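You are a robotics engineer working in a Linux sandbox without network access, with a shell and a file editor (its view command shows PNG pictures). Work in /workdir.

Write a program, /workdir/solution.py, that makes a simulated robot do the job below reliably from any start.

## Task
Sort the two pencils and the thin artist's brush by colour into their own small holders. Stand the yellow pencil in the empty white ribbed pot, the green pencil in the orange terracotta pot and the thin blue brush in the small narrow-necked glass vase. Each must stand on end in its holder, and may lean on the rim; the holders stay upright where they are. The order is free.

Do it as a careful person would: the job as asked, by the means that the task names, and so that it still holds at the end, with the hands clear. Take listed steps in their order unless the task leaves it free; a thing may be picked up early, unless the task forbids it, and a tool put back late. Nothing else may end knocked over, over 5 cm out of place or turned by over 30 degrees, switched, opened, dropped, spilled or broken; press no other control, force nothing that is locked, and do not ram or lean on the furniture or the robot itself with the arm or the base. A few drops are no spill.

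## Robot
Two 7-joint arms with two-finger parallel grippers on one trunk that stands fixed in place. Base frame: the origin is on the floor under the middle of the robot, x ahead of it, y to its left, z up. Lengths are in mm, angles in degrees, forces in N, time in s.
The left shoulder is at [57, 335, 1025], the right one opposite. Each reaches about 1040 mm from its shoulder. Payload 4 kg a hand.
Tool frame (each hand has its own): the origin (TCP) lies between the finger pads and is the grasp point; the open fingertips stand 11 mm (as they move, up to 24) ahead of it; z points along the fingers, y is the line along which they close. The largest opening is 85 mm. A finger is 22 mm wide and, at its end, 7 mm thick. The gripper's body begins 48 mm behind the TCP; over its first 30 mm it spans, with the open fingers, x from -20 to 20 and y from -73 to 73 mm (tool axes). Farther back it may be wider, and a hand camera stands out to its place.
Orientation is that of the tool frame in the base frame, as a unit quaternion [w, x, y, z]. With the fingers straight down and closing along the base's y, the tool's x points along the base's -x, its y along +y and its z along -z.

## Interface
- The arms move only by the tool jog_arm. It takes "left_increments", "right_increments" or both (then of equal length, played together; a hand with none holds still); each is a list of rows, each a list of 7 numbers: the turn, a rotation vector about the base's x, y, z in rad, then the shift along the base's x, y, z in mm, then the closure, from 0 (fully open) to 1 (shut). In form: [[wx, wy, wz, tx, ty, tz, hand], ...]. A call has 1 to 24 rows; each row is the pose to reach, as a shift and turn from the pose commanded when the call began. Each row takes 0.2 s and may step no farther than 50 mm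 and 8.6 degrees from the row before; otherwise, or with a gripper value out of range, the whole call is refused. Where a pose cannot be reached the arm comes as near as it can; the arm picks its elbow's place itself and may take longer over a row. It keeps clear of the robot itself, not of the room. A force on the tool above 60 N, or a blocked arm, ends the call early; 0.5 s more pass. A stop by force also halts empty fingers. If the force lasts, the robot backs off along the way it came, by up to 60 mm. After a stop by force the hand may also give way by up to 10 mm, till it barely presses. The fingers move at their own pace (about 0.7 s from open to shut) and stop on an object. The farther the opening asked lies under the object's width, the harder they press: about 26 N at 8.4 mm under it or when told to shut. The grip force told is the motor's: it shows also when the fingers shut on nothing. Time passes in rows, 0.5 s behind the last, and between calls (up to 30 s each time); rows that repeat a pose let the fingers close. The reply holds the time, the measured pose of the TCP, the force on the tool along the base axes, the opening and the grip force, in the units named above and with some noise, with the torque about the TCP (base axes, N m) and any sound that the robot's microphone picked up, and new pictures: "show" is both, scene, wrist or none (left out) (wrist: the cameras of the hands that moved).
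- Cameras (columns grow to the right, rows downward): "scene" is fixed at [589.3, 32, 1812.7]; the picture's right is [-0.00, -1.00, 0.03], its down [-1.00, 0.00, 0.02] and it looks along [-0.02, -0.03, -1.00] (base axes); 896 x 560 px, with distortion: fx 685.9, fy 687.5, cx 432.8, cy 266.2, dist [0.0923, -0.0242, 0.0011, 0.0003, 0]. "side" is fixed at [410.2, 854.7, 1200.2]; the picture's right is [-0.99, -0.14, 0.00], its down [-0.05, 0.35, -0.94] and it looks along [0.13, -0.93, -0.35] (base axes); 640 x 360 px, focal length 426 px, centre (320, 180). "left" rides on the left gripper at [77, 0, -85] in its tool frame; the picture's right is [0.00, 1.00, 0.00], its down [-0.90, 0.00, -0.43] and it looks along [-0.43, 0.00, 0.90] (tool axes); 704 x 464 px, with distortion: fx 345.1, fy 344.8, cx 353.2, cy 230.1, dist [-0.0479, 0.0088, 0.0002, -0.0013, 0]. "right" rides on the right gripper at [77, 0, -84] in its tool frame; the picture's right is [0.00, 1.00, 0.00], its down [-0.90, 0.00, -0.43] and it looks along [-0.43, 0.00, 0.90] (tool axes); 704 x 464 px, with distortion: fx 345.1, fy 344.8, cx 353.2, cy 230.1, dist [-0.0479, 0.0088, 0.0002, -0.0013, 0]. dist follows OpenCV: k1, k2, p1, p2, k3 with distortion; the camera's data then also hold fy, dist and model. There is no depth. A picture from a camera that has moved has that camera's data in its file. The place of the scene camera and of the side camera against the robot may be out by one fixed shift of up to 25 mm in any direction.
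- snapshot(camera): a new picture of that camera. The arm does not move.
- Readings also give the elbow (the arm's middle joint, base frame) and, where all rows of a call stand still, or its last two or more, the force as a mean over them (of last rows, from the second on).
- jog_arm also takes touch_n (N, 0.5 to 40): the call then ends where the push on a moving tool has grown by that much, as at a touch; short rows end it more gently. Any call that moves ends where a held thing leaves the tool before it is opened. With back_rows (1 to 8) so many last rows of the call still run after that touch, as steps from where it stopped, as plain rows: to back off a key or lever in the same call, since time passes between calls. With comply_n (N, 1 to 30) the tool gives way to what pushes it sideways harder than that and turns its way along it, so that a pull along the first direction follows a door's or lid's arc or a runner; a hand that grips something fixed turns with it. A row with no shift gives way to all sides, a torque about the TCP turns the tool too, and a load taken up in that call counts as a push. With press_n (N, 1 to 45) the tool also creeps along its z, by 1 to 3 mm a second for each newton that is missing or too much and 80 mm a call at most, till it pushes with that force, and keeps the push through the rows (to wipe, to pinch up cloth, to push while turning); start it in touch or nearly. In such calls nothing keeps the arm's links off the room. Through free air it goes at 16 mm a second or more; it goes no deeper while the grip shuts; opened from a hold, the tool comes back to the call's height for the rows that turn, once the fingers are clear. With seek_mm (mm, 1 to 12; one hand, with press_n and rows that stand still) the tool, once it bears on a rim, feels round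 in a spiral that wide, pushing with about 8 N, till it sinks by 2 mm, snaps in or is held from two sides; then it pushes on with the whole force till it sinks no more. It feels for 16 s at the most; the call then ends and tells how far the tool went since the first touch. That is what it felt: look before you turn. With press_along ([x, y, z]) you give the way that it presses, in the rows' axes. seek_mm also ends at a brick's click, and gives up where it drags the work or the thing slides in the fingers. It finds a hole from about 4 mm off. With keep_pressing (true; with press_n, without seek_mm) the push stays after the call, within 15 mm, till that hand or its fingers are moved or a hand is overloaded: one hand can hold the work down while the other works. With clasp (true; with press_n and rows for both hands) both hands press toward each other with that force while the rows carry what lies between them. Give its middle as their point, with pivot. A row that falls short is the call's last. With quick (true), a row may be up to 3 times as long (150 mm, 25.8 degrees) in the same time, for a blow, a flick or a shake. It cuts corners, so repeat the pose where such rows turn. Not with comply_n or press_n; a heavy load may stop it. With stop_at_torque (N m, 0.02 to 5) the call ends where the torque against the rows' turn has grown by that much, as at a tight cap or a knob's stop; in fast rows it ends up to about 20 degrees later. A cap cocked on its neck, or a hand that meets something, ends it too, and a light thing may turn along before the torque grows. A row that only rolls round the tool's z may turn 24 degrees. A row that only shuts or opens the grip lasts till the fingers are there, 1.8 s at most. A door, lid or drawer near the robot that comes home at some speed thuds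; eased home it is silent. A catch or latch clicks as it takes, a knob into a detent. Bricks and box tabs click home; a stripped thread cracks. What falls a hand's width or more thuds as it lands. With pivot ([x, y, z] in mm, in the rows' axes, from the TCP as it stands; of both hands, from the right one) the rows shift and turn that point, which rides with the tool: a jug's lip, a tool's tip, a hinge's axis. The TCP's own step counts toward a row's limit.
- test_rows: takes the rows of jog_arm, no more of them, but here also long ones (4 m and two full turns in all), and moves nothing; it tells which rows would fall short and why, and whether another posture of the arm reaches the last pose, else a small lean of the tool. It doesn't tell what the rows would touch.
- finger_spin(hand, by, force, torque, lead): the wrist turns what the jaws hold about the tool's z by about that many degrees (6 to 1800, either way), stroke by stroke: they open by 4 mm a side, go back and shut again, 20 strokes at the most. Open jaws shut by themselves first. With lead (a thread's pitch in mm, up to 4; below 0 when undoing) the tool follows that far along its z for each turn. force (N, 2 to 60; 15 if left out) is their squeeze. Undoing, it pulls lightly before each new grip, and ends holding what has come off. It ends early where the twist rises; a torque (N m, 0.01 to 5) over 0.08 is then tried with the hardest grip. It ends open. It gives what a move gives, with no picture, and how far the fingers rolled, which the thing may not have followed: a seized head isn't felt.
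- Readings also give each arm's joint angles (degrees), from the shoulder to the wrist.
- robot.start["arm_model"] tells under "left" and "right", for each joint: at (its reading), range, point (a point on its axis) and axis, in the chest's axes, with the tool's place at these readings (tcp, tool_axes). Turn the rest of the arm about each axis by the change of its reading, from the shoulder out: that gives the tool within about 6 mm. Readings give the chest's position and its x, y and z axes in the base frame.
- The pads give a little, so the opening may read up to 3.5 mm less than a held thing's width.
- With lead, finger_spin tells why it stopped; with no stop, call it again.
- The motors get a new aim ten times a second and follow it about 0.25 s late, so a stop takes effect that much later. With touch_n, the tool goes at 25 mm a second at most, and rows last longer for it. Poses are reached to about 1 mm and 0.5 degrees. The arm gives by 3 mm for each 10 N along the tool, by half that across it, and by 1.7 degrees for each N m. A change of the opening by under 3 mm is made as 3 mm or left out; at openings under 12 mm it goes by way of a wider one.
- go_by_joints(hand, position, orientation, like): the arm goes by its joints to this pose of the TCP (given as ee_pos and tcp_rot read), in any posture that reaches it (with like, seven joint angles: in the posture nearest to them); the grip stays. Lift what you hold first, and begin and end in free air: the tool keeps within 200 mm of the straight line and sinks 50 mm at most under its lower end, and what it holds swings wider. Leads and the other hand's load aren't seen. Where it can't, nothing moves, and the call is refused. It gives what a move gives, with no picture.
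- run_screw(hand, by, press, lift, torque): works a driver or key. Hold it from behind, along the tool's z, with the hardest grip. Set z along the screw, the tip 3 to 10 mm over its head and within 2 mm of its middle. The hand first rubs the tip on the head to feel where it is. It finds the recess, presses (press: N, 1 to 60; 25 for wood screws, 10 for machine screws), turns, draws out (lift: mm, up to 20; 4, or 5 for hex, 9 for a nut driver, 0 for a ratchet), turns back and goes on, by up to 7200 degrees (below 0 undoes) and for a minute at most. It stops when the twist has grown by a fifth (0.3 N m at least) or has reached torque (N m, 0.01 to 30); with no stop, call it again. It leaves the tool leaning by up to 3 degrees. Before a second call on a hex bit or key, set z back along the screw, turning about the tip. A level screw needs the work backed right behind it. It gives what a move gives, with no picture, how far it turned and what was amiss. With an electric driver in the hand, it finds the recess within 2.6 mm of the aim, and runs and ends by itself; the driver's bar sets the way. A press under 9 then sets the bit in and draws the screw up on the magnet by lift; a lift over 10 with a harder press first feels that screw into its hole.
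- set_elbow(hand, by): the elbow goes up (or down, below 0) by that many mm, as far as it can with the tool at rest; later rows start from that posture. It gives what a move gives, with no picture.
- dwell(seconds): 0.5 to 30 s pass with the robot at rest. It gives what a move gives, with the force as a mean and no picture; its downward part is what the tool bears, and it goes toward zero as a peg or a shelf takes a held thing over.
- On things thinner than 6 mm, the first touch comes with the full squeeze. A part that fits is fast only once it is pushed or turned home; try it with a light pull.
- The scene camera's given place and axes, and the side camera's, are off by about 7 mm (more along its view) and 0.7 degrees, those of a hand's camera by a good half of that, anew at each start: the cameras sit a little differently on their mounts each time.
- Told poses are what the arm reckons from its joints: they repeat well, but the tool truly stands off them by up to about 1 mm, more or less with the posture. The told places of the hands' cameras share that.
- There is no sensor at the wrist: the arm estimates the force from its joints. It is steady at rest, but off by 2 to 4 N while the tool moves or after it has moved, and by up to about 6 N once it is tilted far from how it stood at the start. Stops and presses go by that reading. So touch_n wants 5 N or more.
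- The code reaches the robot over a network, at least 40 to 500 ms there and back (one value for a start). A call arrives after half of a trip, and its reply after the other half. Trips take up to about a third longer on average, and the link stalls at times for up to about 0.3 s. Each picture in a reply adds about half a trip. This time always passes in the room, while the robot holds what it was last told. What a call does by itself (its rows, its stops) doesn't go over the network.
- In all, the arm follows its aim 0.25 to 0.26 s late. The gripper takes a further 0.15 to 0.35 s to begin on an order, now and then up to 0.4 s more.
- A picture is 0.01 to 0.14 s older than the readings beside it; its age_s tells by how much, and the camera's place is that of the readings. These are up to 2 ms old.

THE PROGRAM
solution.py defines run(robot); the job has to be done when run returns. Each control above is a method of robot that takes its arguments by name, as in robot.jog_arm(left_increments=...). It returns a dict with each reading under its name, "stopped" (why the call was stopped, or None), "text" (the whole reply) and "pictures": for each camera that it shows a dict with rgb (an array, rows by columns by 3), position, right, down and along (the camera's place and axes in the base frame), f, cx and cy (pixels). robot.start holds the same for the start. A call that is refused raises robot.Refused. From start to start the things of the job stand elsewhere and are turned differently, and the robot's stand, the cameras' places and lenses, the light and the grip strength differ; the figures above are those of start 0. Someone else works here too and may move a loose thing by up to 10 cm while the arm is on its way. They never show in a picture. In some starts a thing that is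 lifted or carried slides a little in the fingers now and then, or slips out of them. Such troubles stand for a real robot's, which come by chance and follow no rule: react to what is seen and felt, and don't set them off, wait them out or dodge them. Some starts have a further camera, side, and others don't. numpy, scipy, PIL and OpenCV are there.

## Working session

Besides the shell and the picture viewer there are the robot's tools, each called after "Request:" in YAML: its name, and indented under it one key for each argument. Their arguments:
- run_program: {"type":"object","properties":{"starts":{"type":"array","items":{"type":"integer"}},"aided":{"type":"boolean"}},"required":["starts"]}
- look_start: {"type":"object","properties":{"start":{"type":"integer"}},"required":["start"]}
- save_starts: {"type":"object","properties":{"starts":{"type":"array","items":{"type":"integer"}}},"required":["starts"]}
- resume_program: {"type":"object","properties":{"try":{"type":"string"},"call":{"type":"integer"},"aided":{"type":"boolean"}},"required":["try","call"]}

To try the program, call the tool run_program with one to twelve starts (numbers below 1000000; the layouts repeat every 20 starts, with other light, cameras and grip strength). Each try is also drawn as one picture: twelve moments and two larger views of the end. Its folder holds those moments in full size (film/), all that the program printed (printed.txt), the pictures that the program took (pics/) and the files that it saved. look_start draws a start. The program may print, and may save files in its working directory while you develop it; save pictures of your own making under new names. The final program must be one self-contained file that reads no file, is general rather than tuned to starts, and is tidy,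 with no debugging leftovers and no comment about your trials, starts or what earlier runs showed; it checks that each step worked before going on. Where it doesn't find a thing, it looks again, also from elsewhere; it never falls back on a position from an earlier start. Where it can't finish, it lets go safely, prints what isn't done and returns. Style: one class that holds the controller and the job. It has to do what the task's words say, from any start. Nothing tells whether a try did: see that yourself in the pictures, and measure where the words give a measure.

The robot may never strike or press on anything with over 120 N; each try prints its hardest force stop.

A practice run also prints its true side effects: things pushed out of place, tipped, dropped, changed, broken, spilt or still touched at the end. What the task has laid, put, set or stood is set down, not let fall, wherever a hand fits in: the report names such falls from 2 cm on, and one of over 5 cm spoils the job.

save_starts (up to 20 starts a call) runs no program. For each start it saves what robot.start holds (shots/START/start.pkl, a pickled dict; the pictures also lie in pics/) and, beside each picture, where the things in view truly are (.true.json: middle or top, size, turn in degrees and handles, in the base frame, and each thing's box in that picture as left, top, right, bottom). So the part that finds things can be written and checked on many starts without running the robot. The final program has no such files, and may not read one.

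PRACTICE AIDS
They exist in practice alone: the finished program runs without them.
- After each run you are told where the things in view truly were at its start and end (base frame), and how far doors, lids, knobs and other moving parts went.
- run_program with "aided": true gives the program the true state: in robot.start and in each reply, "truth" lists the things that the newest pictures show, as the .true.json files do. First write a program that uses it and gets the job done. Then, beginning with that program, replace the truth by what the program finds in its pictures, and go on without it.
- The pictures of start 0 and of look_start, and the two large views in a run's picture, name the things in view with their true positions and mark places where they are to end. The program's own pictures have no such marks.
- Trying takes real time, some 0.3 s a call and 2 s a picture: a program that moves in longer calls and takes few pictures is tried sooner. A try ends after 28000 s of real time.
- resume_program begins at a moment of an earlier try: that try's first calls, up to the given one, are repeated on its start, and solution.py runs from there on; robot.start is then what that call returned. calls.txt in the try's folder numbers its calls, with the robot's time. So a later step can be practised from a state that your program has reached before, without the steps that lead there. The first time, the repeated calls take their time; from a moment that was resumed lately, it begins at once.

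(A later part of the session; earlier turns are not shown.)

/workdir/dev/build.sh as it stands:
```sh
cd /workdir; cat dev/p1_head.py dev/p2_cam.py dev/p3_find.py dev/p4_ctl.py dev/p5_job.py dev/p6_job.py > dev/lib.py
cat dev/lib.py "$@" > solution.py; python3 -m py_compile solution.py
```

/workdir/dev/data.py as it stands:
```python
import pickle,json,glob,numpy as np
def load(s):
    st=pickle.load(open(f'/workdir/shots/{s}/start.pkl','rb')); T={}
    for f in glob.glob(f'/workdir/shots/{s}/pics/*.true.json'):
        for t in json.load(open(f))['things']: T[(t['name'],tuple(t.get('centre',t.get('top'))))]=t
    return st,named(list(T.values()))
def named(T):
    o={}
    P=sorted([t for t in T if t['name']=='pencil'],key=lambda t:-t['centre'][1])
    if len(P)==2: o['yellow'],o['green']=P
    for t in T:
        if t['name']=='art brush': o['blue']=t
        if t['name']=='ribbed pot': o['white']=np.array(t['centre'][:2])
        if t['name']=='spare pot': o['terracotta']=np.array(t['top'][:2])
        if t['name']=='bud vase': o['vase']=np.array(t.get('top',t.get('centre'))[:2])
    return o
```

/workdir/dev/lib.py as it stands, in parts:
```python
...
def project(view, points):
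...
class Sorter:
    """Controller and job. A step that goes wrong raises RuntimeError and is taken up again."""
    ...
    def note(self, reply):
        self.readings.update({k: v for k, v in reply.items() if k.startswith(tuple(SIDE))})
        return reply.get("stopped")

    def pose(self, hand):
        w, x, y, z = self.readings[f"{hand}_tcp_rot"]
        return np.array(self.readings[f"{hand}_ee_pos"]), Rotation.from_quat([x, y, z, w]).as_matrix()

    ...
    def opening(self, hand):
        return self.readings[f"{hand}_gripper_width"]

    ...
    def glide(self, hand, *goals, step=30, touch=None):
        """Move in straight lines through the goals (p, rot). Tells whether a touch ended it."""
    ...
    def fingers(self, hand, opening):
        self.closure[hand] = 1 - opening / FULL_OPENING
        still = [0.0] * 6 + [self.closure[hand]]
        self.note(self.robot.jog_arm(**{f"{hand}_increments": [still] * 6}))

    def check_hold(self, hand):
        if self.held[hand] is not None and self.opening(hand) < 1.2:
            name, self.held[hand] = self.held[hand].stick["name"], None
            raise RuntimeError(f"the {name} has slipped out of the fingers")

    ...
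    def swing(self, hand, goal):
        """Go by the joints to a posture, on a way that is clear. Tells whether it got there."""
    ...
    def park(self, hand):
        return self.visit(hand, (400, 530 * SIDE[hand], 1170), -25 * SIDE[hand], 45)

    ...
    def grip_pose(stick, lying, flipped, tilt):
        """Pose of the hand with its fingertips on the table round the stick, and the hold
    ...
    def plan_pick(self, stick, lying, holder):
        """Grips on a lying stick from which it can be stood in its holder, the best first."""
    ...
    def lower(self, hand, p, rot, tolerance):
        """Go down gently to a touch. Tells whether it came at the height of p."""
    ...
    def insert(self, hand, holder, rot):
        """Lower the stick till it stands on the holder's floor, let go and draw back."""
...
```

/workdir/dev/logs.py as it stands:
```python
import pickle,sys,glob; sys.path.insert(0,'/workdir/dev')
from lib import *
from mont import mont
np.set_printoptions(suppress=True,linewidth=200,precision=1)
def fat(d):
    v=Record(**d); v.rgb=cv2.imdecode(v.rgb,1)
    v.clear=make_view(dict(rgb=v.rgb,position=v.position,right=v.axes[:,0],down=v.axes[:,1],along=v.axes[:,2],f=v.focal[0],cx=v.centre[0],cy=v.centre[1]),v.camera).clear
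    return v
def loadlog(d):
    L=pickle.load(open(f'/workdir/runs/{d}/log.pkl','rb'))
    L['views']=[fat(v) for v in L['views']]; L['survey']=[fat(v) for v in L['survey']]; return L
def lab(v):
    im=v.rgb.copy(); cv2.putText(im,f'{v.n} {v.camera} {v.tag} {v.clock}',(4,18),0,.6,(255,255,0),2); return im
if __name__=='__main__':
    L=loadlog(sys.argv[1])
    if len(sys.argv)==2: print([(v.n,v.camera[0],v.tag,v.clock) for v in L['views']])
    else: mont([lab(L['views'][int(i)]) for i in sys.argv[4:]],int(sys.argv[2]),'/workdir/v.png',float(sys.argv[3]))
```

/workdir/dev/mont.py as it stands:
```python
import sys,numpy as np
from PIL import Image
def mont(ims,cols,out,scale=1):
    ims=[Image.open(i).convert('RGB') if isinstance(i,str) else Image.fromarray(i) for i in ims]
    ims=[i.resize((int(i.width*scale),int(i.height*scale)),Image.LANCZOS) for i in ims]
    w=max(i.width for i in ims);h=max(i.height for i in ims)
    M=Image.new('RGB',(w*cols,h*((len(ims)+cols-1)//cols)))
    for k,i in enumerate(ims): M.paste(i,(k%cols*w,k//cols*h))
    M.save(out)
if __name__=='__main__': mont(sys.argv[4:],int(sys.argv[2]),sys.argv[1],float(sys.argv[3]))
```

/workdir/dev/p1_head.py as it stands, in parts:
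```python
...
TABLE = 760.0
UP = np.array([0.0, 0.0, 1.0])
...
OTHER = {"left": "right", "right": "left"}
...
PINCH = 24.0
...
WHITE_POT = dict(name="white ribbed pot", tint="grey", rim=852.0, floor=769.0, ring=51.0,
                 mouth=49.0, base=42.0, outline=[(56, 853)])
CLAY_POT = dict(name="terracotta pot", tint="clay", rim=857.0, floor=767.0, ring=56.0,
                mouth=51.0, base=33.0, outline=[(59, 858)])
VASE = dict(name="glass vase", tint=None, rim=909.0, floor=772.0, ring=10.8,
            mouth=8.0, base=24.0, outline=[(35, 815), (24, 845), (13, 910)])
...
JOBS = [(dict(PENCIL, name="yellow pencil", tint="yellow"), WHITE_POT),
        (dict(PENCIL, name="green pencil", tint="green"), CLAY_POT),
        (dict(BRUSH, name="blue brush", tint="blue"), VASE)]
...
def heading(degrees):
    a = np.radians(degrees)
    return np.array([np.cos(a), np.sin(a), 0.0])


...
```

View /workdir/start0/pics/000_scene.png

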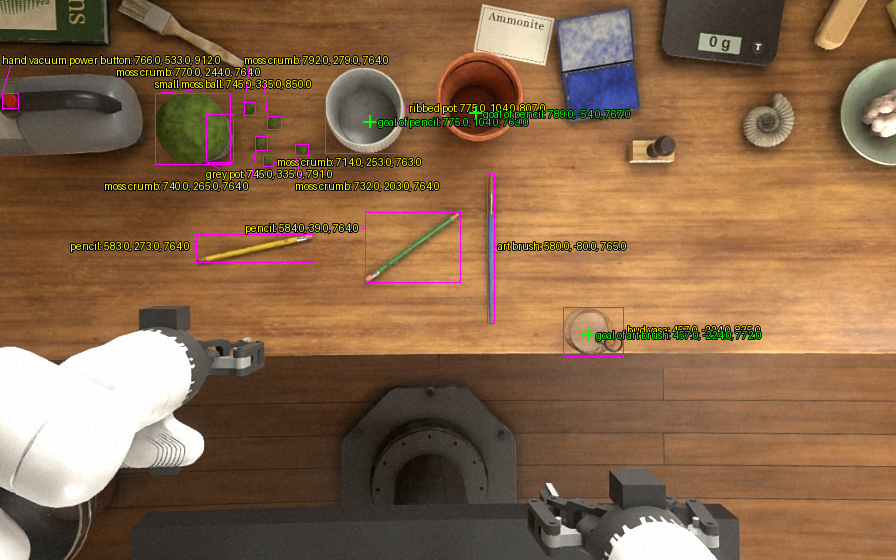

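```bash
cd /workdir; python3 - <<'E'
import sys; sys.path.insert(0,'dev')
from logs import *
L=loadlog('007_start18'); V=L['views']; L0=loadlog('007_start0')['views']
ims=[]
for v in [V[18],V[24],V[30],V[36],L0[18]]:
    ims.append(cv2.resize(v.rgb[150:400,270:440],None,fx=2,fy=2,interpolation=cv2.INTER_CUBIC))
    print(v.poses['left'][0],[(t['centre'],t['yaw'],t['tilt']) for t in v.truth if t['name']=='pencil'])
for v in [V[37],V[39]]:
    p,R=v.poses['left']; u=project(v,p+R@[0,0,15]).astype(int); print(u)
    c=np.pad(v.rgb,((100,100),(100,100),(0,0)))[u[1]+100-42:u[1]+100+42,u[0]+100-50:u[0]+100+50]
    ims.append(cv2.resize(c,(595,500),interpolation=cv2.INTER_CUBIC))
a=np.hstack(ims[:5]); b=np.hstack(ims[5:]); b=np.pad(b,((0,0),(0,a.shape[1]-b.shape[1]),(0,0)))
cv2.imwrite('v.png',np.vstack([a,b])[...,::-1])
E
```

```text
[565.  117.1 786.1] [([544.0, 174.0, 764.0], -70.0, 21), ([464.0, 96.0, 764.0], -104.0, 0)]
[566.9 115.  785.9] [([546.0, 171.0, 764.0], -70.0, 19), ([464.0, 96.0, 764.0], -104.0, 0)]
[571.1 108.5 786. ] [([550.0, 164.0, 764.0], -69.0, 26), ([464.0, 96.0, 764.0], -104.0, 0)]
[572.9 108.3 785.7] [([551.0, 163.0, 764.0], -69.0, 19), ([464.0, 96.0, 764.0], -104.0, 0)]
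[570.4 329.7 786.3] [([583.0, 273.0, 764.0], 102.0, 0), ([584.0, 39.0, 764.0], -55.0, 0)]
[337  -9]
[333  19]
```

View /workdir/v.png

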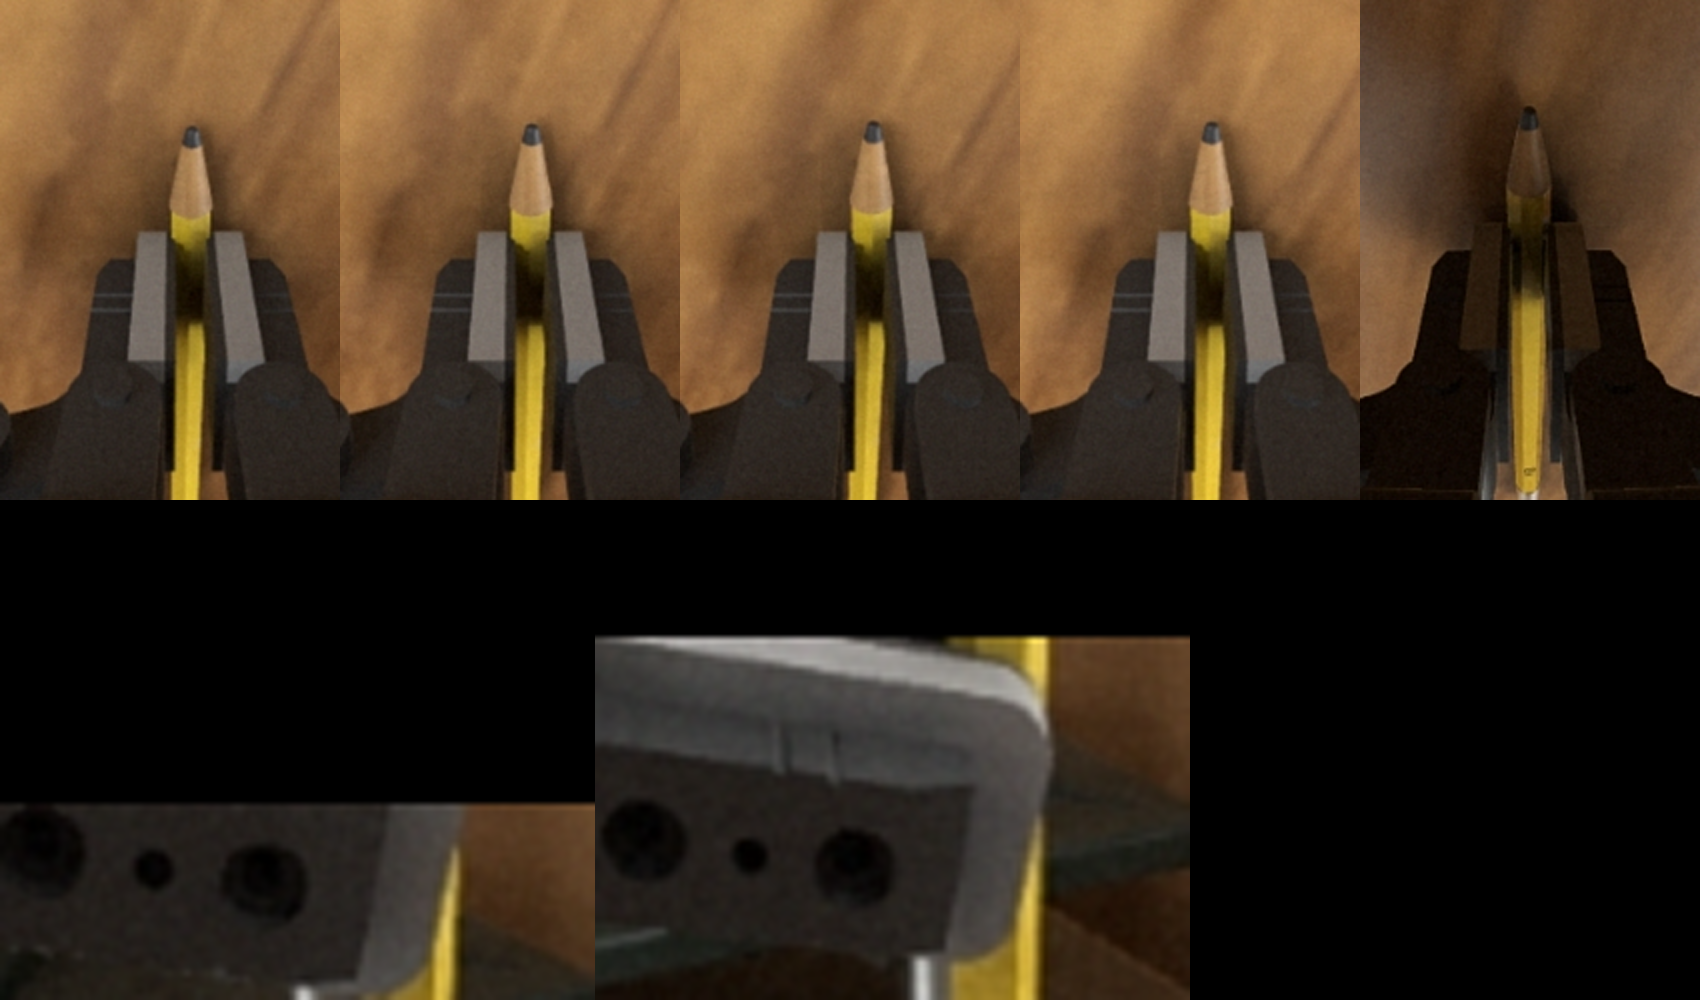

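```bash
cd /workdir; cat > dev/exp_grip.py <<'E'

np.set_printoptions(suppress=True,linewidth=200,precision=1)
def truth_sticks(T):
    P=sorted([t for t in T if t['name']=='pencil'],key=lambda t:-t['centre'][1]); B=[t for t in T if t['name']=='art brush']
    return P+B
def run(robot):
    s=Sorter(robot)
    p,rot=s.pose('right'); s.glide('right',(np.array([440,-430,1170.0]),rot)); s.park('left'); s.park('right')
    T=robot.snapshot(camera='scene')['truth']
    for n,h in (('ribbed pot',WHITE_POT),('terracotta',CLAY_POT),('bud vase',VASE)):
        t=[t for t in T if n in t['name']][0]; s.rims[h['name']]=np.r_[t['centre'][:2],h['rim']]
    for k,(stick,holder) in enumerate(JOBS):
        t=truth_sticks(T)[k]
        def ly(t):
            w=heading(t['yaw']); m=np.r_[t['centre'][:2],TABLE+stick['radius']]; return Record(way=w,middle=m,blunt=m-w*stick['length']/2)
        plans=s.plan_pick(stick,ly(t),holder)
        if not plans: print('no plan',k); continue
        plan=plans[0]; h=plan.hand
        s.park(OTHER[h]); s.swing(h,plan.hover)
        for tilt in (10,0,20,5,10,20,0):
            TT=robot.snapshot(camera=h)['truth']
            c=[x for x in TT if x['name']==t['name']]
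            if not c: break
            t=min(c,key=lambda x:np.linalg.norm(np.array(x['centre'])-t['centre']))
            p,rot,hold=s.grip_pose(stick,ly(t),plan.flipped,tilt)
            s.closure[h]=1-PINCH/85
            try:
                s.glide(h,(p+60*UP,rot),(p+13*UP,rot),step=15)
                ok=s.lower(h,p,rot,3); dz=s.pose(h)[0][2]-p[2]
                s.fingers(h,0); W=[s.opening(h)]; F=s.readings[f'{h}_grip_force']
                s.held[h]=hold
                s.glide(h,(p+15*UP,rot),step=5); W.append(s.opening(h))
                s.note(robot.dwell(seconds=4)); W.append(s.opening(h)); s.check_hold(h)
                s.glide(h,(p+100*UP,rot),step=15); W.append(s.opening(h))
                s.note(robot.dwell(seconds=4)); W.append(s.opening(h)); s.check_hold(h)
                TT=robot.snapshot(camera=h)['truth']; x=min([x for x in TT if x['name']==t['name']],key=lambda x:np.linalg.norm(np.array(x['centre'])-t['centre']-100*UP))
                res=f"dz {x['centre'][2]-t['centre'][2]-100} tilt {x['tilt']}"
                s.glide(h,(p+3*UP,rot),step=15); s.held[h]=None
            except RuntimeError as e: res=str(e)
            print(stick['tint'],h[0],int(plan.flipped),'tilt',tilt,bool(ok),round(dz,1),'F',F,W,res)
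            s.held[h]=None; s.fingers(h,PINCH); s.glide(h,(p+100*UP,rot),step=25)
        s.fingers(h,85)
E
sh dev/build.sh dev/exp_grip.py
```

```text
(no output)
```

Request:
run_program:
  starts: [18,2]
  aided: true

```text
start 18: the program crashed; ended at 13 s after 6 calls; force stops 0; side effects: none; picture: runs/008_start18/film.png
truly, at the start (base frame, mm): pencil middle [543.0, 173.0, 764.0], turned -70.0 degrees; ribbed pot middle [1015.0, 29.0, 807.0], turned 79.0 degrees; pencil middle [464.0, 96.0, 764.0], turned -104.0 degrees; spare pot top [685.0, -194.0, 767.0], turned 83.0 degrees; art brush middle [580.0, -80.0, 765.0], turned 0.0 degrees; bud vase top [548.0, -210.0, 772.0], turned -157.0 degrees; bud vase middle [548.0, -210.0, 835.0], turned -157.0 degrees; terracotta pot middle [685.0, -194.0, 809.0], turned 83.0 degrees
truly, at the end (base frame, mm): pencil middle [543.0, 173.0, 764.0], turned -70.0 degrees; ribbed pot middle [1015.0, 29.0, 807.0], turned 79.0 degrees; pencil middle [464.0, 96.0, 764.0], turned -104.0 degrees; spare pot top [685.0, -194.0, 767.0], turned 83.0 degrees; art brush middle [580.0, -80.0, 765.0], turned 0.0 degrees; bud vase top [548.0, -210.0, 772.0], turned -157.0 degrees
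Traceback (most recent call last):
  File "solution.py", line 1163, in run
    t=[t for t in T if n in t['name']][0]; s.rims[h['name']]=np.r_[t['centre'][:2],h['rim']]
      ~~~~~~~~~~~~~~~~~~~~~~~~~~~~~~~~^^^
IndexError: list index out of range

start 2: the program crashed; ended at 12 s after 5 calls; force stops 0; side effects: none; picture: runs/008_start2/film.png
truly, at the start (base frame, mm): pencil middle [641.0, 99.0, 764.0], turned -119.0 degrees; ribbed pot middle [846.0, 71.0, 807.0], turned -91.0 degrees; pencil middle [486.0, -14.0, 764.0], turned 112.0 degrees; spare pot top [680.0, -94.0, 767.0], turned -57.0 degrees; art brush middle [538.0, -224.0, 765.0], turned 95.0 degrees; bud vase top [635.0, -254.0, 772.0], turned 108.0 degrees; small moss ball middle [745.0, 285.0, 850.0], turned -90.0 degrees; bud vase middle [635.0, -254.0, 835.0], turned 108.0 degrees; moss crumb middle [714.0, 203.0, 763.0], turned -22.0 degrees; moss crumb middle [732.0, 153.0, 764.0], turned -59.0 degrees; terracotta pot middle [680.0, -94.0, 809.0], turned -57.0 degrees; moss crumb middle [740.0, 215.0, 764.0], turned 2.0 degrees; grey pot middle [745.0, 285.0, 791.0], turned -90.0 degrees
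truly, at the end (base frame, mm): pencil middle [641.0, 99.0, 764.0], turned -119.0 degrees; ribbed pot middle [846.0, 71.0, 807.0], turned -91.0 degrees; pencil middle [486.0, -14.0, 764.0], turned 112.0 degrees; spare pot top [680.0, -94.0, 767.0], turned -57.0 degrees; art brush middle [538.0, -224.0, 765.0], turned 95.0 degrees; bud vase top [635.0, -254.0, 772.0], turned 108.0 degrees
Traceback (most recent call last):
  File "solution.py", line 1163, in run
    t=[t for t in T if n in t['name']][0]; s.rims[h['name']]=np.r_[t['centre'][:2],h['rim']]
      ~~~~~~~~~~~~~~~~~~~~~~~~~~~~~~~~^^^
IndexError: list index out of range
```

```bash
cd /workdir; python3 - <<'E'
s=open('dev/exp_grip.py').read()
s=s.replace("""        t=[t for t in T if n in t['name']][0]; s.rims[h['name']]=np.r_[t['centre'][:2],h['rim']]""","""        t=[t for t in T+robot.start['truth'] if n in t['name'] and 'centre' in t]
        if t: s.rims[h['name']]=np.r_[t[0]['centre'][:2],h['rim']]
        else: print('missing',n,[(t['name'],list(t)) for t in T][:8]); return""")
open('dev/exp_grip.py','w').write(s)
import sys; sys.path.insert(0,'dev')
import data
st,T=data.load(2)
print(T if not isinstance(T,dict) else T.keys())
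E
python3 -c "
import json;print(json.load(open('/workdir/start0/pics/000_scene.true.json')))" 2>/dev/null | cut -c1-1500; sh dev/build.sh dev/exp_grip.py
```

```text
dict_keys(['yellow', 'green', 'white', 'terracotta', 'blue', 'vase'])
```

```bash
cd /workdir; cat dev/data.py; python3 - <<'E'
import json,glob
f=glob.glob('/workdir/shots/2/pics/*scene.true.json')[0]
T=json.load(open(f)); T=T if isinstance(T,list) else T.get('things',T)
for t in T: print({k:v for k,v in t.items() if k!='box'})
E
```

```text
import pickle,json,glob,numpy as np
def load(s):
    st=pickle.load(open(f'/workdir/shots/{s}/start.pkl','rb')); T={}
    for f in glob.glob(f'/workdir/shots/{s}/pics/*.true.json'):
        for t in json.load(open(f))['things']: T[(t['name'],tuple(t.get('centre',t.get('top'))))]=t
    return st,named(list(T.values()))
def named(T):
    o={}
    P=sorted([t for t in T if t['name']=='pencil'],key=lambda t:-t['centre'][1])
    if len(P)==2: o['yellow'],o['green']=P
    for t in T:
        if t['name']=='art brush': o['blue']=t
        if t['name']=='ribbed pot': o['white']=np.array(t['centre'][:2])
        if t['name']=='spare pot': o['terracotta']=np.array(t['top'][:2])
        if t['name']=='bud vase': o['vase']=np.array(t.get('top',t.get('centre'))[:2])
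    return o
{'name': 'pencil', 'centre': [641.0, 99.0, 764.0], 'size': [172.0, 8.0, 8.0], 'yaw': -119.0, 'tilt': 0, 'foot_top_z': [760.0, 768.0]}
{'name': 'ribbed pot', 'centre': [846.0, 71.0, 807.0], 'size': [110.0, 107.0, 93.0], 'yaw': -91.0, 'tilt': 0, 'foot_top_z': [760.0, 853.0]}
{'name': 'pencil', 'centre': [486.0, -14.0, 764.0], 'size': [172.0, 8.0, 8.0], 'yaw': 112.0, 'tilt': 0, 'foot_top_z': [760.0, 768.0]}
{'name': 'spare pot', 'top': [680.0, -94.0, 767.0], 'size': [58.0, 58.0], 'yaw': -57.0}
{'name': 'art brush', 'centre': [538.0, -224.0, 765.0], 'size': [225.0, 9.0, 10.0], 'yaw': 95.0, 'tilt': 0, 'foot_top_z': [760.0, 770.0]}
{'name': 'bud vase', 'top': [635.0, -254.0, 772.0], 'size': [47.0, 47.0], 'yaw': 108.0}
{'name': 'small moss ball', 'centre': [745.0, 285.0, 850.0], 'size': [92.0, 92.0, 92.0], 'yaw': -90.0, 'tilt': 0, 'foot_top_z': [804.0, 896.0]}
{'name': 'bud vase', 'centre': [635.0, -254.0, 835.0], 'size': [69.0, 69.0, 150.0], 'yaw': 108.0, 'tilt': 0, 'foot_top_z': [760.0, 910.0]}
{'name': 'moss crumb', 'centre': [714.0, 203.0, 763.0], 'size': [13.0, 11.0, 7.0], 'yaw': -22.0, 'tilt': 0, 'foot_top_z': [760.0, 767.0]}
{'name': 'moss crumb', 'centre': [732.0, 153.0, 764.0], 'size': [15.0, 12.0, 7.0], 'yaw': -59.0, 'tilt': 0, 'foot_top_z': [760.0, 767.0]}
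{'name': 'terracotta pot', 'centre': [680.0, -94.0, 809.0], 'size': [118.0, 115.0, 98.0], 'yaw': -57.0, 'tilt': 0, 'foot_top_z': [760.0, 858.0]}
{'name': 'moss crumb', 'centre': [740.0, 215.0, 764.0], 'size': [16.0, 12.0, 8.0], 'yaw': 2.0, 'tilt': 0, 'foot_top_z': [760.0, 768.0]}
{'name': 'grey pot', 'centre': [745.0, 285.0, 791.0], 'size': [84.0, 82.0, 63.0], 'yaw': -90.0, 'tilt': 0, 'foot_top_z': [760.0, 823.0]}
```

```bash
cd /workdir; python3 - <<'E'
s=open('dev/exp_grip.py').read()
s=s.replace("('terracotta',CLAY_POT)","('spare pot',CLAY_POT)").replace(" and 'centre' in t]","]").replace("t[0]['centre'][:2]","t[0].get('centre',t[0].get('top'))[:2]")
open('dev/exp_grip.py','w').write(s)
E
sh dev/build.sh dev/exp_grip.py
```

```text
(no output)
```

Request:
run_program:
  starts: [18,2]
  aided: true

```text
start 18: the program crashed; ended at 366 s after 175 calls; force stops 0; side effects: none; picture: runs/009_start18/film.png
truly, at the start (base frame, mm): pencil middle [543.0, 173.0, 764.0], turned -70.0 degrees; ribbed pot middle [1015.0, 29.0, 807.0], turned 79.0 degrees; pencil middle [464.0, 96.0, 764.0], turned -104.0 degrees; spare pot top [685.0, -194.0, 767.0], turned 83.0 degrees; art brush middle [580.0, -80.0, 765.0], turned 0.0 degrees; bud vase top [548.0, -210.0, 772.0], turned -157.0 degrees; bud vase middle [548.0, -210.0, 835.0], turned -157.0 degrees; terracotta pot middle [685.0, -194.0, 809.0], turned 83.0 degrees
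truly, at the end (base frame, mm): pencil middle [542.0, 177.0, 764.0], turned -70.0 degrees; ribbed pot middle [1015.0, 29.0, 807.0], turned 79.0 degrees; pencil middle [464.0, 94.0, 764.0], turned -104.0 degrees; spare pot top [685.0, -194.0, 767.0], turned 83.0 degrees; art brush middle [580.0, -80.0, 765.0], turned 0.0 degrees; bud vase top [548.0, -210.0, 772.0], turned -157.0 degrees; terracotta pot middle [685.0, -194.0, 809.0], turned 83.0 degrees; bud vase middle [548.0, -210.0, 835.0], turned -157.0 degrees; ink pad middle [815.0, -245.0, 766.0], turned -81.0 degrees; rubber stamp middle [725.0, -320.0, 799.0], turned -90.0 degrees; ammonite label card middle [900.0, -115.0, 760.0], turned -101.0 degrees; moss crumb middle [732.0, 203.0, 764.0], turned -59.0 degrees; ink pad lid middle [890.0, -233.0, 775.0], turned to 172.0 degrees (shut 0.0, open 172.0); moss crumb middle [714.0, 253.0, 763.0], turned -22.0 degrees; moss crumb middle [770.0, 244.0, 764.0], turned -75.0 degrees; small moss ball middle [745.0, 335.0, 850.0], turned -90.0 degrees
truly, parts that move: ink pad lid turns from 0 (shut) to 172 (open) degrees: 172 at the start, 172 to 172 on the way, 172 at the end
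yellow l 0 tilt 10 True 0.1 F 28.9 [6.5, 6.5, 6.5, 6.5, 6.5] dz -1.0 tilt 19
yellow l 0 tilt 0 True 0.1 F 29.8 [7.2, 3.4, 0.0] the yellow pencil has slipped out of the fingers
yellow l 0 tilt 20 True -0.1 F 29.0 [6.8, 6.8, 6.8, 6.8, 6.8] dz 0.0 tilt 19
yellow l 0 tilt 5 True -0.1 F 29.3 [6.5, 6.5, 6.5] the yellow pencil has slipped out of the fingers
yellow l 0 tilt 10 True 0.2 F 29.6 [6.5, 6.5, 6.5, 6.5, 6.5] dz 1.0 tilt 20
yellow l 0 tilt 20 True -0.0 F 29.4 [6.5, 6.5, 6.5, 6.5, 6.5] dz 0.0 tilt 21
yellow l 0 tilt 0 True 0.2 F 29.2 [6.5, 6.5, 6.5, 6.5, 6.5] dz 0.0 tilt 20
green l 0 tilt 10 True -0.2 F 29.0 [6.5, 6.5, 6.5, 6.5, 6.5] dz 0.0 tilt 22
green l 0 tilt 0 True -0.1 F 30.1 [7.2, 7.2, 7.2, 7.2, 7.2] dz 0.0 tilt 1
green l 0 tilt 20 True -0.2 F 29.4 [6.8, 6.8, 6.8, 6.8, 6.8] dz -1.0 tilt 19
green l 0 tilt 5 True -0.1 F 30.0 [7.2, 7.2, 7.2, 7.2, 7.2] dz -1.0 tilt 11
green l 0 tilt 10 True 0.1 F 28.9 [6.5, 6.5, 6.5, 6.5, 6.5] dz 0.0 tilt 21
green l 0 tilt 20 True 0.1 F 29.8 [7.6, 7.6, 7.6] the green pencil has slipped out of the fingers
green l 0 tilt 0 True -0.1 F 29.8 [6.5, 6.5, 6.5, 6.5, 6.5] dz -3.0 tilt 20
blue l 0 tilt 10 True -0.1 F 29.8 [6.5, 6.5, 6.5, 6.5, 6.5] the left hand fell short of its goal
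Traceback (most recent call last):
  File "solution.py", line 1195, in run
    s.held[h]=None; s.fingers(h,PINCH); s.glide(h,(p+100*UP,rot),step=25)
                                        ~~~~~~~^^^^^^^^^^^^^^^^^^^^^^^^^^
  File "solution.py", line 699, in glide
    raise RuntimeError(f"the {hand} hand fell short of its goal")
RuntimeError: the left hand fell short of its goal

start 2: the program ran to its end; ended at 567 s after 262 calls; force stops 0; side effects: none; picture: runs/009_start2/film.png
truly, at the start (base frame, mm): pencil middle [641.0, 99.0, 764.0], turned -119.0 degrees; ribbed pot middle [846.0, 71.0, 807.0], turned -91.0 degrees; pencil middle [486.0, -14.0, 764.0], turned 112.0 degrees; spare pot top [680.0, -94.0, 767.0], turned -57.0 degrees; art brush middle [538.0, -224.0, 765.0], turned 95.0 degrees; bud vase top [635.0, -254.0, 772.0], turned 108.0 degrees; small moss ball middle [745.0, 285.0, 850.0], turned -90.0 degrees; bud vase middle [635.0, -254.0, 835.0], turned 108.0 degrees; moss crumb middle [714.0, 203.0, 763.0], turned -22.0 degrees; moss crumb middle [732.0, 153.0, 764.0], turned -59.0 degrees; terracotta pot middle [680.0, -94.0, 809.0], turned -57.0 degrees; moss crumb middle [740.0, 215.0, 764.0], turned 2.0 degrees; grey pot middle [745.0, 285.0, 791.0], turned -90.0 degrees
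truly, at the end (base frame, mm): pencil middle [644.0, 98.0, 764.0], turned -119.0 degrees; ribbed pot middle [846.0, 71.0, 807.0], turned -91.0 degrees; pencil middle [485.0, -15.0, 764.0], turned 113.0 degrees; spare pot top [680.0, -94.0, 767.0], turned -57.0 degrees; art brush middle [438.0, -209.0, 765.0], turned 112.0 degrees; bud vase top [635.0, -254.0, 772.0], turned 108.0 degrees; bud vase middle [635.0, -254.0, 835.0], turned 108.0 degrees; terracotta pot middle [680.0, -94.0, 809.0], turned -57.0 degrees; rubber stamp middle [725.0, -370.0, 799.0], turned -90.0 degrees; ink pad middle [815.0, -295.0, 766.0], turned -81.0 degrees
truly, parts that move: ink pad lid turns from 0 (shut) to 172 (open) degrees: 172 at the start, 172 to 172 on the way, 172 at the end
yellow l 0 tilt 10 True -0.1 F 42.3 [6.4, 6.4, 6.4, 6.4, 6.4] dz 0.0 tilt 21
yellow l 0 tilt 0 True -0.1 F 42.8 [7.7, 7.0, 7.0, 7.0, 7.0] dz -1.0 tilt 1
yellow l 0 tilt 20 True -0.0 F 43.0 [7.7, 7.7, 7.7, 7.7, 7.7] dz 0.0 tilt 0
yellow l 0 tilt 5 True -0.1 F 42.4 [6.7, 6.7, 6.7, 6.7, 6.7] dz -1.0 tilt 17
yellow l 0 tilt 10 True -0.0 F 42.2 [6.4, 6.4, 6.4, 6.4, 6.4] dz 0.0 tilt 20
yellow l 0 tilt 20 True -0.0 F 42.3 [6.7, 6.7, 6.4, 6.4, 6.4] dz 0.0 tilt 19
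yellow l 0 tilt 0 True 0.1 F 42.2 [6.4, 6.4, 6.4, 6.4, 6.4] dz 0.0 tilt 20
green r 0 tilt 10 True 0.1 F 41.9 [6.7, 6.7, 6.7, 6.7, 6.7] dz -1.0 tilt 17
green r 0 tilt 0 True 0.1 F 42.0 [6.7, 6.7, 6.7, 6.7, 6.7] dz 0.0 tilt 19
green r 0 tilt 20 True -0.0 F 42.6 [7.7, 7.7, 7.7, 7.7, 7.7] dz 0.0 tilt 0
green r 0 tilt 5 True 0.2 F 42.5 [7.0, 6.7, 6.7, 6.7, 6.7] dz -1.0 tilt 12
green r 0 tilt 10 True 0.2 F 41.7 [6.4, 6.4, 6.4, 6.4, 6.4] dz -1.0 tilt 20
green r 0 tilt 20 True 0.2 F 43.4 [7.7, 7.7, 7.7, 7.7, 7.7] dz -1.0 tilt 1
green r 0 tilt 0 True 0.3 F 42.5 [7.7, 7.0, 7.0, 7.0, 7.0] dz 0.0 tilt 1
blue r 0 tilt 10 True 0.2 F 31.9 [0.0] the blue brush has slipped out of the fingers
blue r 0 tilt 0 True 0.0 F 42.7 [8.3, 8.3, 8.3, 8.3, 8.3] dz -1.0 tilt 53
blue r 0 tilt 20 True -0.1 F 42.6 [8.0, 8.0, 8.0, 8.0, 8.0] dz 0.0 tilt 54
blue r 0 tilt 5 True -0.2 F 43.0 [8.3, 8.3, 8.3, 8.3, 8.3] dz -1.0 tilt 54
blue r 0 tilt 10 True 0.2 F 43.3 [8.3, 8.3, 8.3, 8.3, 8.3] dz -1.0 tilt 54
blue r 0 tilt 20 True 0.1 F 42.8 [8.0, 8.0, 8.0, 8.0, 8.0] dz 0.0 tilt 54
blue r 0 tilt 0 True -0.1 F 42.5 [8.3, 8.3, 8.3, 8.3, 8.3] dz -1.0 tilt 53
```

```bash
cd /workdir; tail -14 runs/009_start18/calls.txt; ls runs/009_start18/film; cat dev/base.py
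```

```text
162 340.1 s dwell
163 341.9 s jog_arm
164 346.6 s dwell
165 346.7 s snapshot
166 348.8 s jog_arm
167 351.1 s jog_arm
168 352.7 s jog_arm
169 355.1 s jog_arm
170 358.4 s go_by_joints
171 361.6 s go_by_joints
172 361.8 s snapshot
173 363.6 s jog_arm
174 365.5 s jog_arm
175 366.3 s jog_arm
00_0s.png
01_19s.png
02_37s.png
03_63s.png
04_82s.png
05_106s.png
06_131s.png
07_168s.png
08_198s.png
09_247s.png
10_298s.png
11_366s.png
import numpy as np, cv2, pickle
from scipy.spatial.transform import Rotation as Rot
def rz(a): return Rot.from_euler('z',a,degrees=True).as_matrix()
def ry(a): return Rot.from_euler('y',a,degrees=True).as_matrix()
def rx(a): return Rot.from_euler('x',a,degrees=True).as_matrix()
def hand_rot(yaw,pitch,roll=0): return rz(yaw)@rx(roll)@ry(-pitch)@np.diag([1.,-1,-1])
def quat(q): return Rot.from_quat([q[1],q[2],q[3],q[0]]).as_matrix()
class B:
    def __init__(s,robot):
        s.r=robot; s.last=robot.start; s.log=[]
        s.cmd={h:(np.array(s.last[h+'_ee_pos']),quat(s.last[h+'_tcp_rot'])) for h in('left','right')}
        s.grip={'left':0.,'right':0.}
    def pose(s,h): return np.array(s.last[h+'_ee_pos']),quat(s.last[h+'_tcp_rot'])
    def go(s,h,ways,step=40,astep=7,**kw):
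        p0,R0=s.pose(h); path=[]
        for p,R in ways:
            p=np.array(p,float); w=Rot.from_matrix(R@R0.T).as_rotvec()
            n=max(1,int(np.ceil(max(np.linalg.norm(p-p0)/step,np.degrees(np.linalg.norm(w))/astep))))
            for i in range(1,n+1): path.append((p0+(p-p0)*i/n,Rot.from_rotvec(w*i/n).as_matrix()@R0))
            p0,R0=p,R
        while path:
            part,path=path[:24],path[24:]
            p0,R0=s.pose(h)
            rows=[[*Rot.from_matrix(R@R0.T).as_rotvec(),*(p-p0),s.grip[h]] for p,R in part]
            s.last=s.r.jog_arm(**{h+'_increments':[[float(v) for v in r] for r in rows]},**kw)
            p1,R1=s.pose(h)
            print(h,'t',s.last['clock'],'err',np.round(p1-part[-1][0],1),round(np.degrees(Rot.from_matrix(R1@part[-1][1].T).magnitude()),2),s.last['stopped'],s.last[h+'_joint angles'],s.last[h+'_elbow'],s.last[h+'_force'],s.last[h+'_gripper_width'])
            if s.last['stopped']: break
    def shot(s,c):
        r=s.r.snapshot(camera=c); s.log.append({k:v for k,v in r.items()}); return r
    def save(s): pickle.dump(s.log,open('log.pkl','wb'))
```

View /workdir/runs/009_start18/film.png

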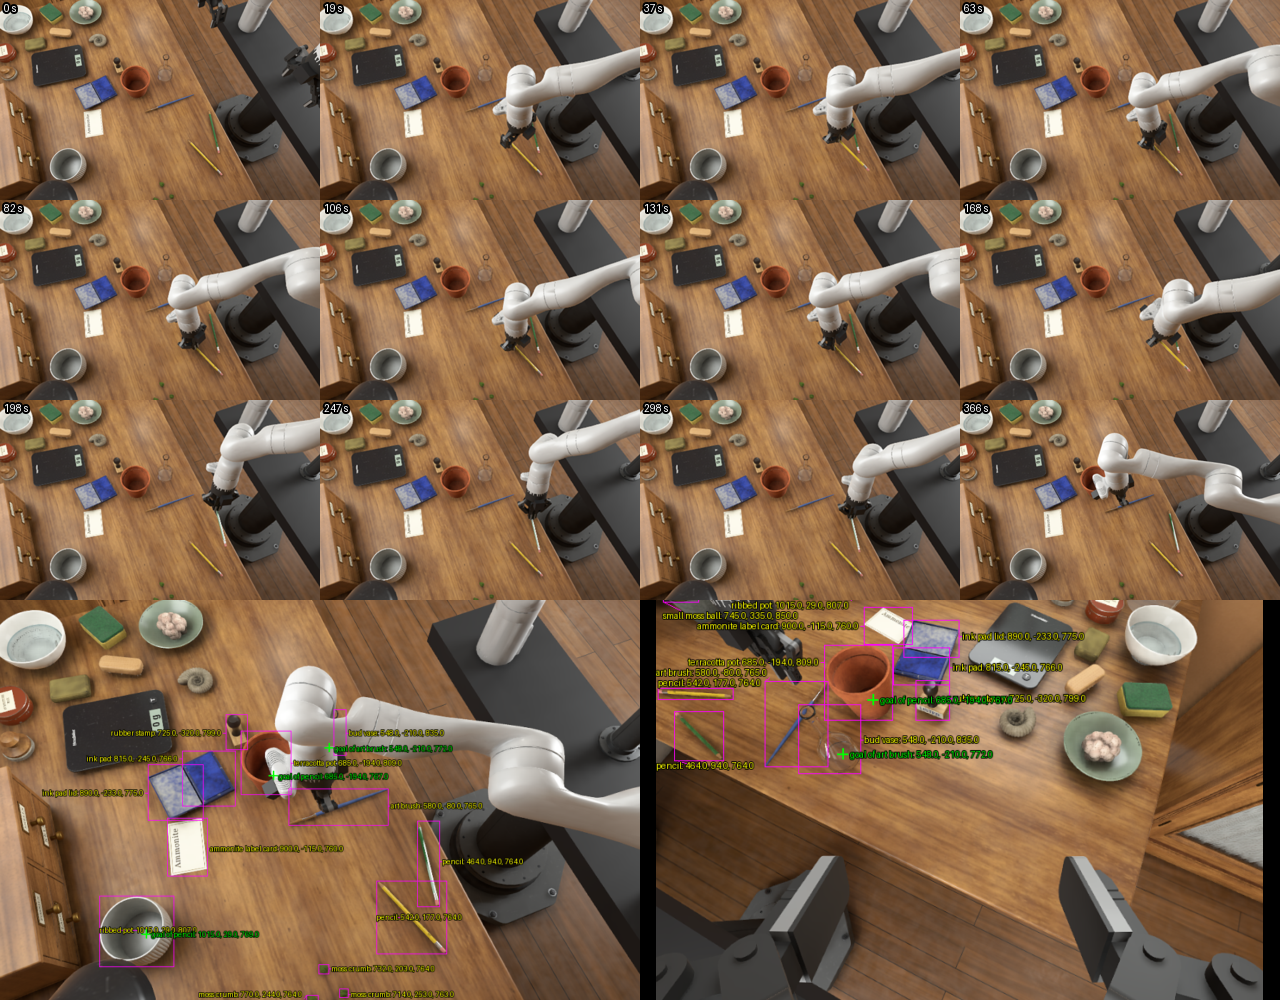

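```bash
cd /workdir; cat > dev/exp_short.py <<'E'

np.set_printoptions(suppress=True,linewidth=200,precision=1)
def run(robot):
    st=dict(robot.start)
    print(st['text'][:900])
    p=np.array(st['left_ee_pos'])
    r=robot.test_rows(left_increments=[[0,0,0,0,0,-15*i,0.7] for i in range(1,7)]); print(r['text'])
    r=robot.jog_arm(left_increments=[[0,0,0,0,0,-14*i,0.7] for i in range(1,7)]); print(r['text'][:1200])
    r=robot.jog_arm(left_increments=[[0,0,0,0,0,14*i,0.7] for i in range(1,4)]); print(r['text'][:1200])
E
sh dev/build.sh dev/exp_short.py
```

```text
(no output)
```

Request:
resume_program:
  try: "runs/009_start18"
  call: 171
  aided: true

```text
start 18: the program ran to its end; ended at 365 s after 3 calls; force stops 0; side effects: none; picture: runs/010_start18/film.png
truly, at the start (base frame, mm): pencil middle [543.0, 173.0, 764.0], turned -70.0 degrees; ribbed pot middle [1015.0, 29.0, 807.0], turned 79.0 degrees; pencil middle [464.0, 96.0, 764.0], turned -104.0 degrees; spare pot top [685.0, -194.0, 767.0], turned 83.0 degrees; art brush middle [580.0, -80.0, 765.0], turned 0.0 degrees; bud vase top [548.0, -210.0, 772.0], turned -157.0 degrees; bud vase middle [548.0, -210.0, 835.0], turned -157.0 degrees; terracotta pot middle [685.0, -194.0, 809.0], turned 83.0 degrees
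truly, at the end (base frame, mm): pencil middle [542.0, 177.0, 764.0], turned -70.0 degrees; ribbed pot middle [1015.0, 29.0, 807.0], turned 79.0 degrees; pencil middle [464.0, 94.0, 764.0], turned -104.0 degrees; spare pot top [685.0, -194.0, 767.0], turned 83.0 degrees; art brush middle [580.0, -80.0, 765.0], turned 0.0 degrees; bud vase top [548.0, -210.0, 772.0], turned -157.0 degrees; terracotta pot middle [685.0, -194.0, 809.0], turned 83.0 degrees; bud vase middle [548.0, -210.0, 835.0], turned -157.0 degrees; ink pad middle [815.0, -245.0, 766.0], turned -81.0 degrees; rubber stamp middle [725.0, -320.0, 799.0], turned -90.0 degrees; ammonite label card middle [900.0, -115.0, 760.0], turned -101.0 degrees; ink pad lid middle [890.0, -233.0, 775.0], turned to 172.0 degrees (shut 0.0, open 172.0); moss crumb middle [732.0, 203.0, 764.0], turned -59.0 degrees; right table drawer middle [634.0, -350.0, 670.0], slid to 0.0 (shut 0.0, open 290.0); moss crumb middle [714.0, 253.0, 763.0], turned -22.0 degrees; moss crumb middle [770.0, 244.0, 764.0], turned -75.0 degrees
truly, parts that move: right table drawer slides from 0 (shut) to 290 (open) mm: 0 at the start, 0 to 0 on the way, 0 at the end; ink pad lid turns from 0 (shut) to 172 (open) degrees: 172 at the start, 172 to 172 on the way, 172 at the end
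clock: 361.6
left_ee_pos: [627.2, -81.3, 884.0]
left_tcp_rot: [0.003, 1.0, -0.001, 0.001]
left_force: [-0.5, -1.0, -0.3]
left_ft_torque: [0.35, -0.07, -0.17]
left_gripper_width: 85.1
left_grip_force: 0.1
left_joint angles: [36.0, 66.1, 1.5, 24.1, -1.6, 89.5, -35.3]
left_elbow: [374.2, 108.0, 1195.0]
right_ee_pos: [401.2, -529.6, 1170.1]
right_tcp_rot: [-0.082, 0.902, 0.2, 0.373]
right_force: [-2.8, -2.1, 1.0]
right_ft_torque: [0.24, -0.21, 0.07]
right_gripper_width: 85.1
right_grip_force: 0.1
right_joint angles: [-68.6, 2.3, -4.8, 98.1, -45.3, 81.9, 96.6]
right_elbow: [60.9, -346.9, 1445.0]
chest position: [0.1, -0.1, 1024.9]
chest axes: [[1.0, 0.0, 0.0], [0.0, 1.0, 0.0], [0.0, 0.0, 1.0]]
every row is in reach
clock: 363.6
left_ee_pos: [627.7, -81.1, 799.9]
left_tcp_rot: [0.001, 1.0, -0.001, -0.001]
left_force: [-1.5, 0.0, 0.2]
left_ft_torque: [0.08, -0.05, -0.12]
left_gripper_width: 25.1
left_grip_force: 0.0
left_joint angles: [36.1, 69.2, 1.4, 32.7, -1.5, 78.2, -35.1]
left_elbow: [381.1, 103.0, 1174.0]
right_ee_pos: [401.2, -529.5, 1170.1]
right_tcp_rot: [-0.082, 0.902, 0.2, 0.373]
right_force: [-2.9, -2.1, 0.9]
right_ft_torque: [0.26, -0.22, 0.09]
right_gripper_width: 85.1
right_grip_force: 0.0
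right_joint angles: [-68.6, 2.3, -4.8, 98.1, -45.3, 81.9, 96.6]
right_elbow: [60.9, -346.9, 1445.0]
left joints allow a turn about the tool's z of: [220.0, -150.0]
chest position: [0.1, -0.1, 1024.9]
chest axes: [[1.0, 0.0, 0.0], [0.0, 1.0, 0.0], [0.0, 0.0, 1.0]]
clock: 364.9
left_ee_pos: [627.3, -81.3, 842.1]
left_tcp_rot: [0.002, 1.0, -0.001, -0.001]
left_force: [0.9, -0.9, -1.0]
left_ft_torque: [0.1, 0.1, -0.08]
left_gripper_width: 25.1
left_grip_force: 0.0
left_joint angles: [36.1, 67.2, 1.5, 29.4, -1.5, 83.4, -35.2]
left_elbow: [377.0, 106.2, 1188.0]
right_ee_pos: [401.2, -529.6, 1170.1]
right_tcp_rot: [-0.082, 0.902, 0.2, 0.373]
right_force: [-2.8, -2.1, 1.1]
right_ft_torque: [0.19, -0.2, 0.1]
right_gripper_width: 85.1
right_grip_force: 0.0
right_joint angles: [-68.6, 2.3, -4.8, 98.1, -45.3, 81.9, 96.6]
right_elbow: [60.9, -346.9, 1445.0]
left joints allow a turn about the tool's z of: [220.0, -150.0]
chest position: [0.1, -0.1, 1024.9]
chest axes: [[1.0, 0.0, 0.0], [0.0, 1.0, 0.0], [0.0, 0.0, 1.0]]
```

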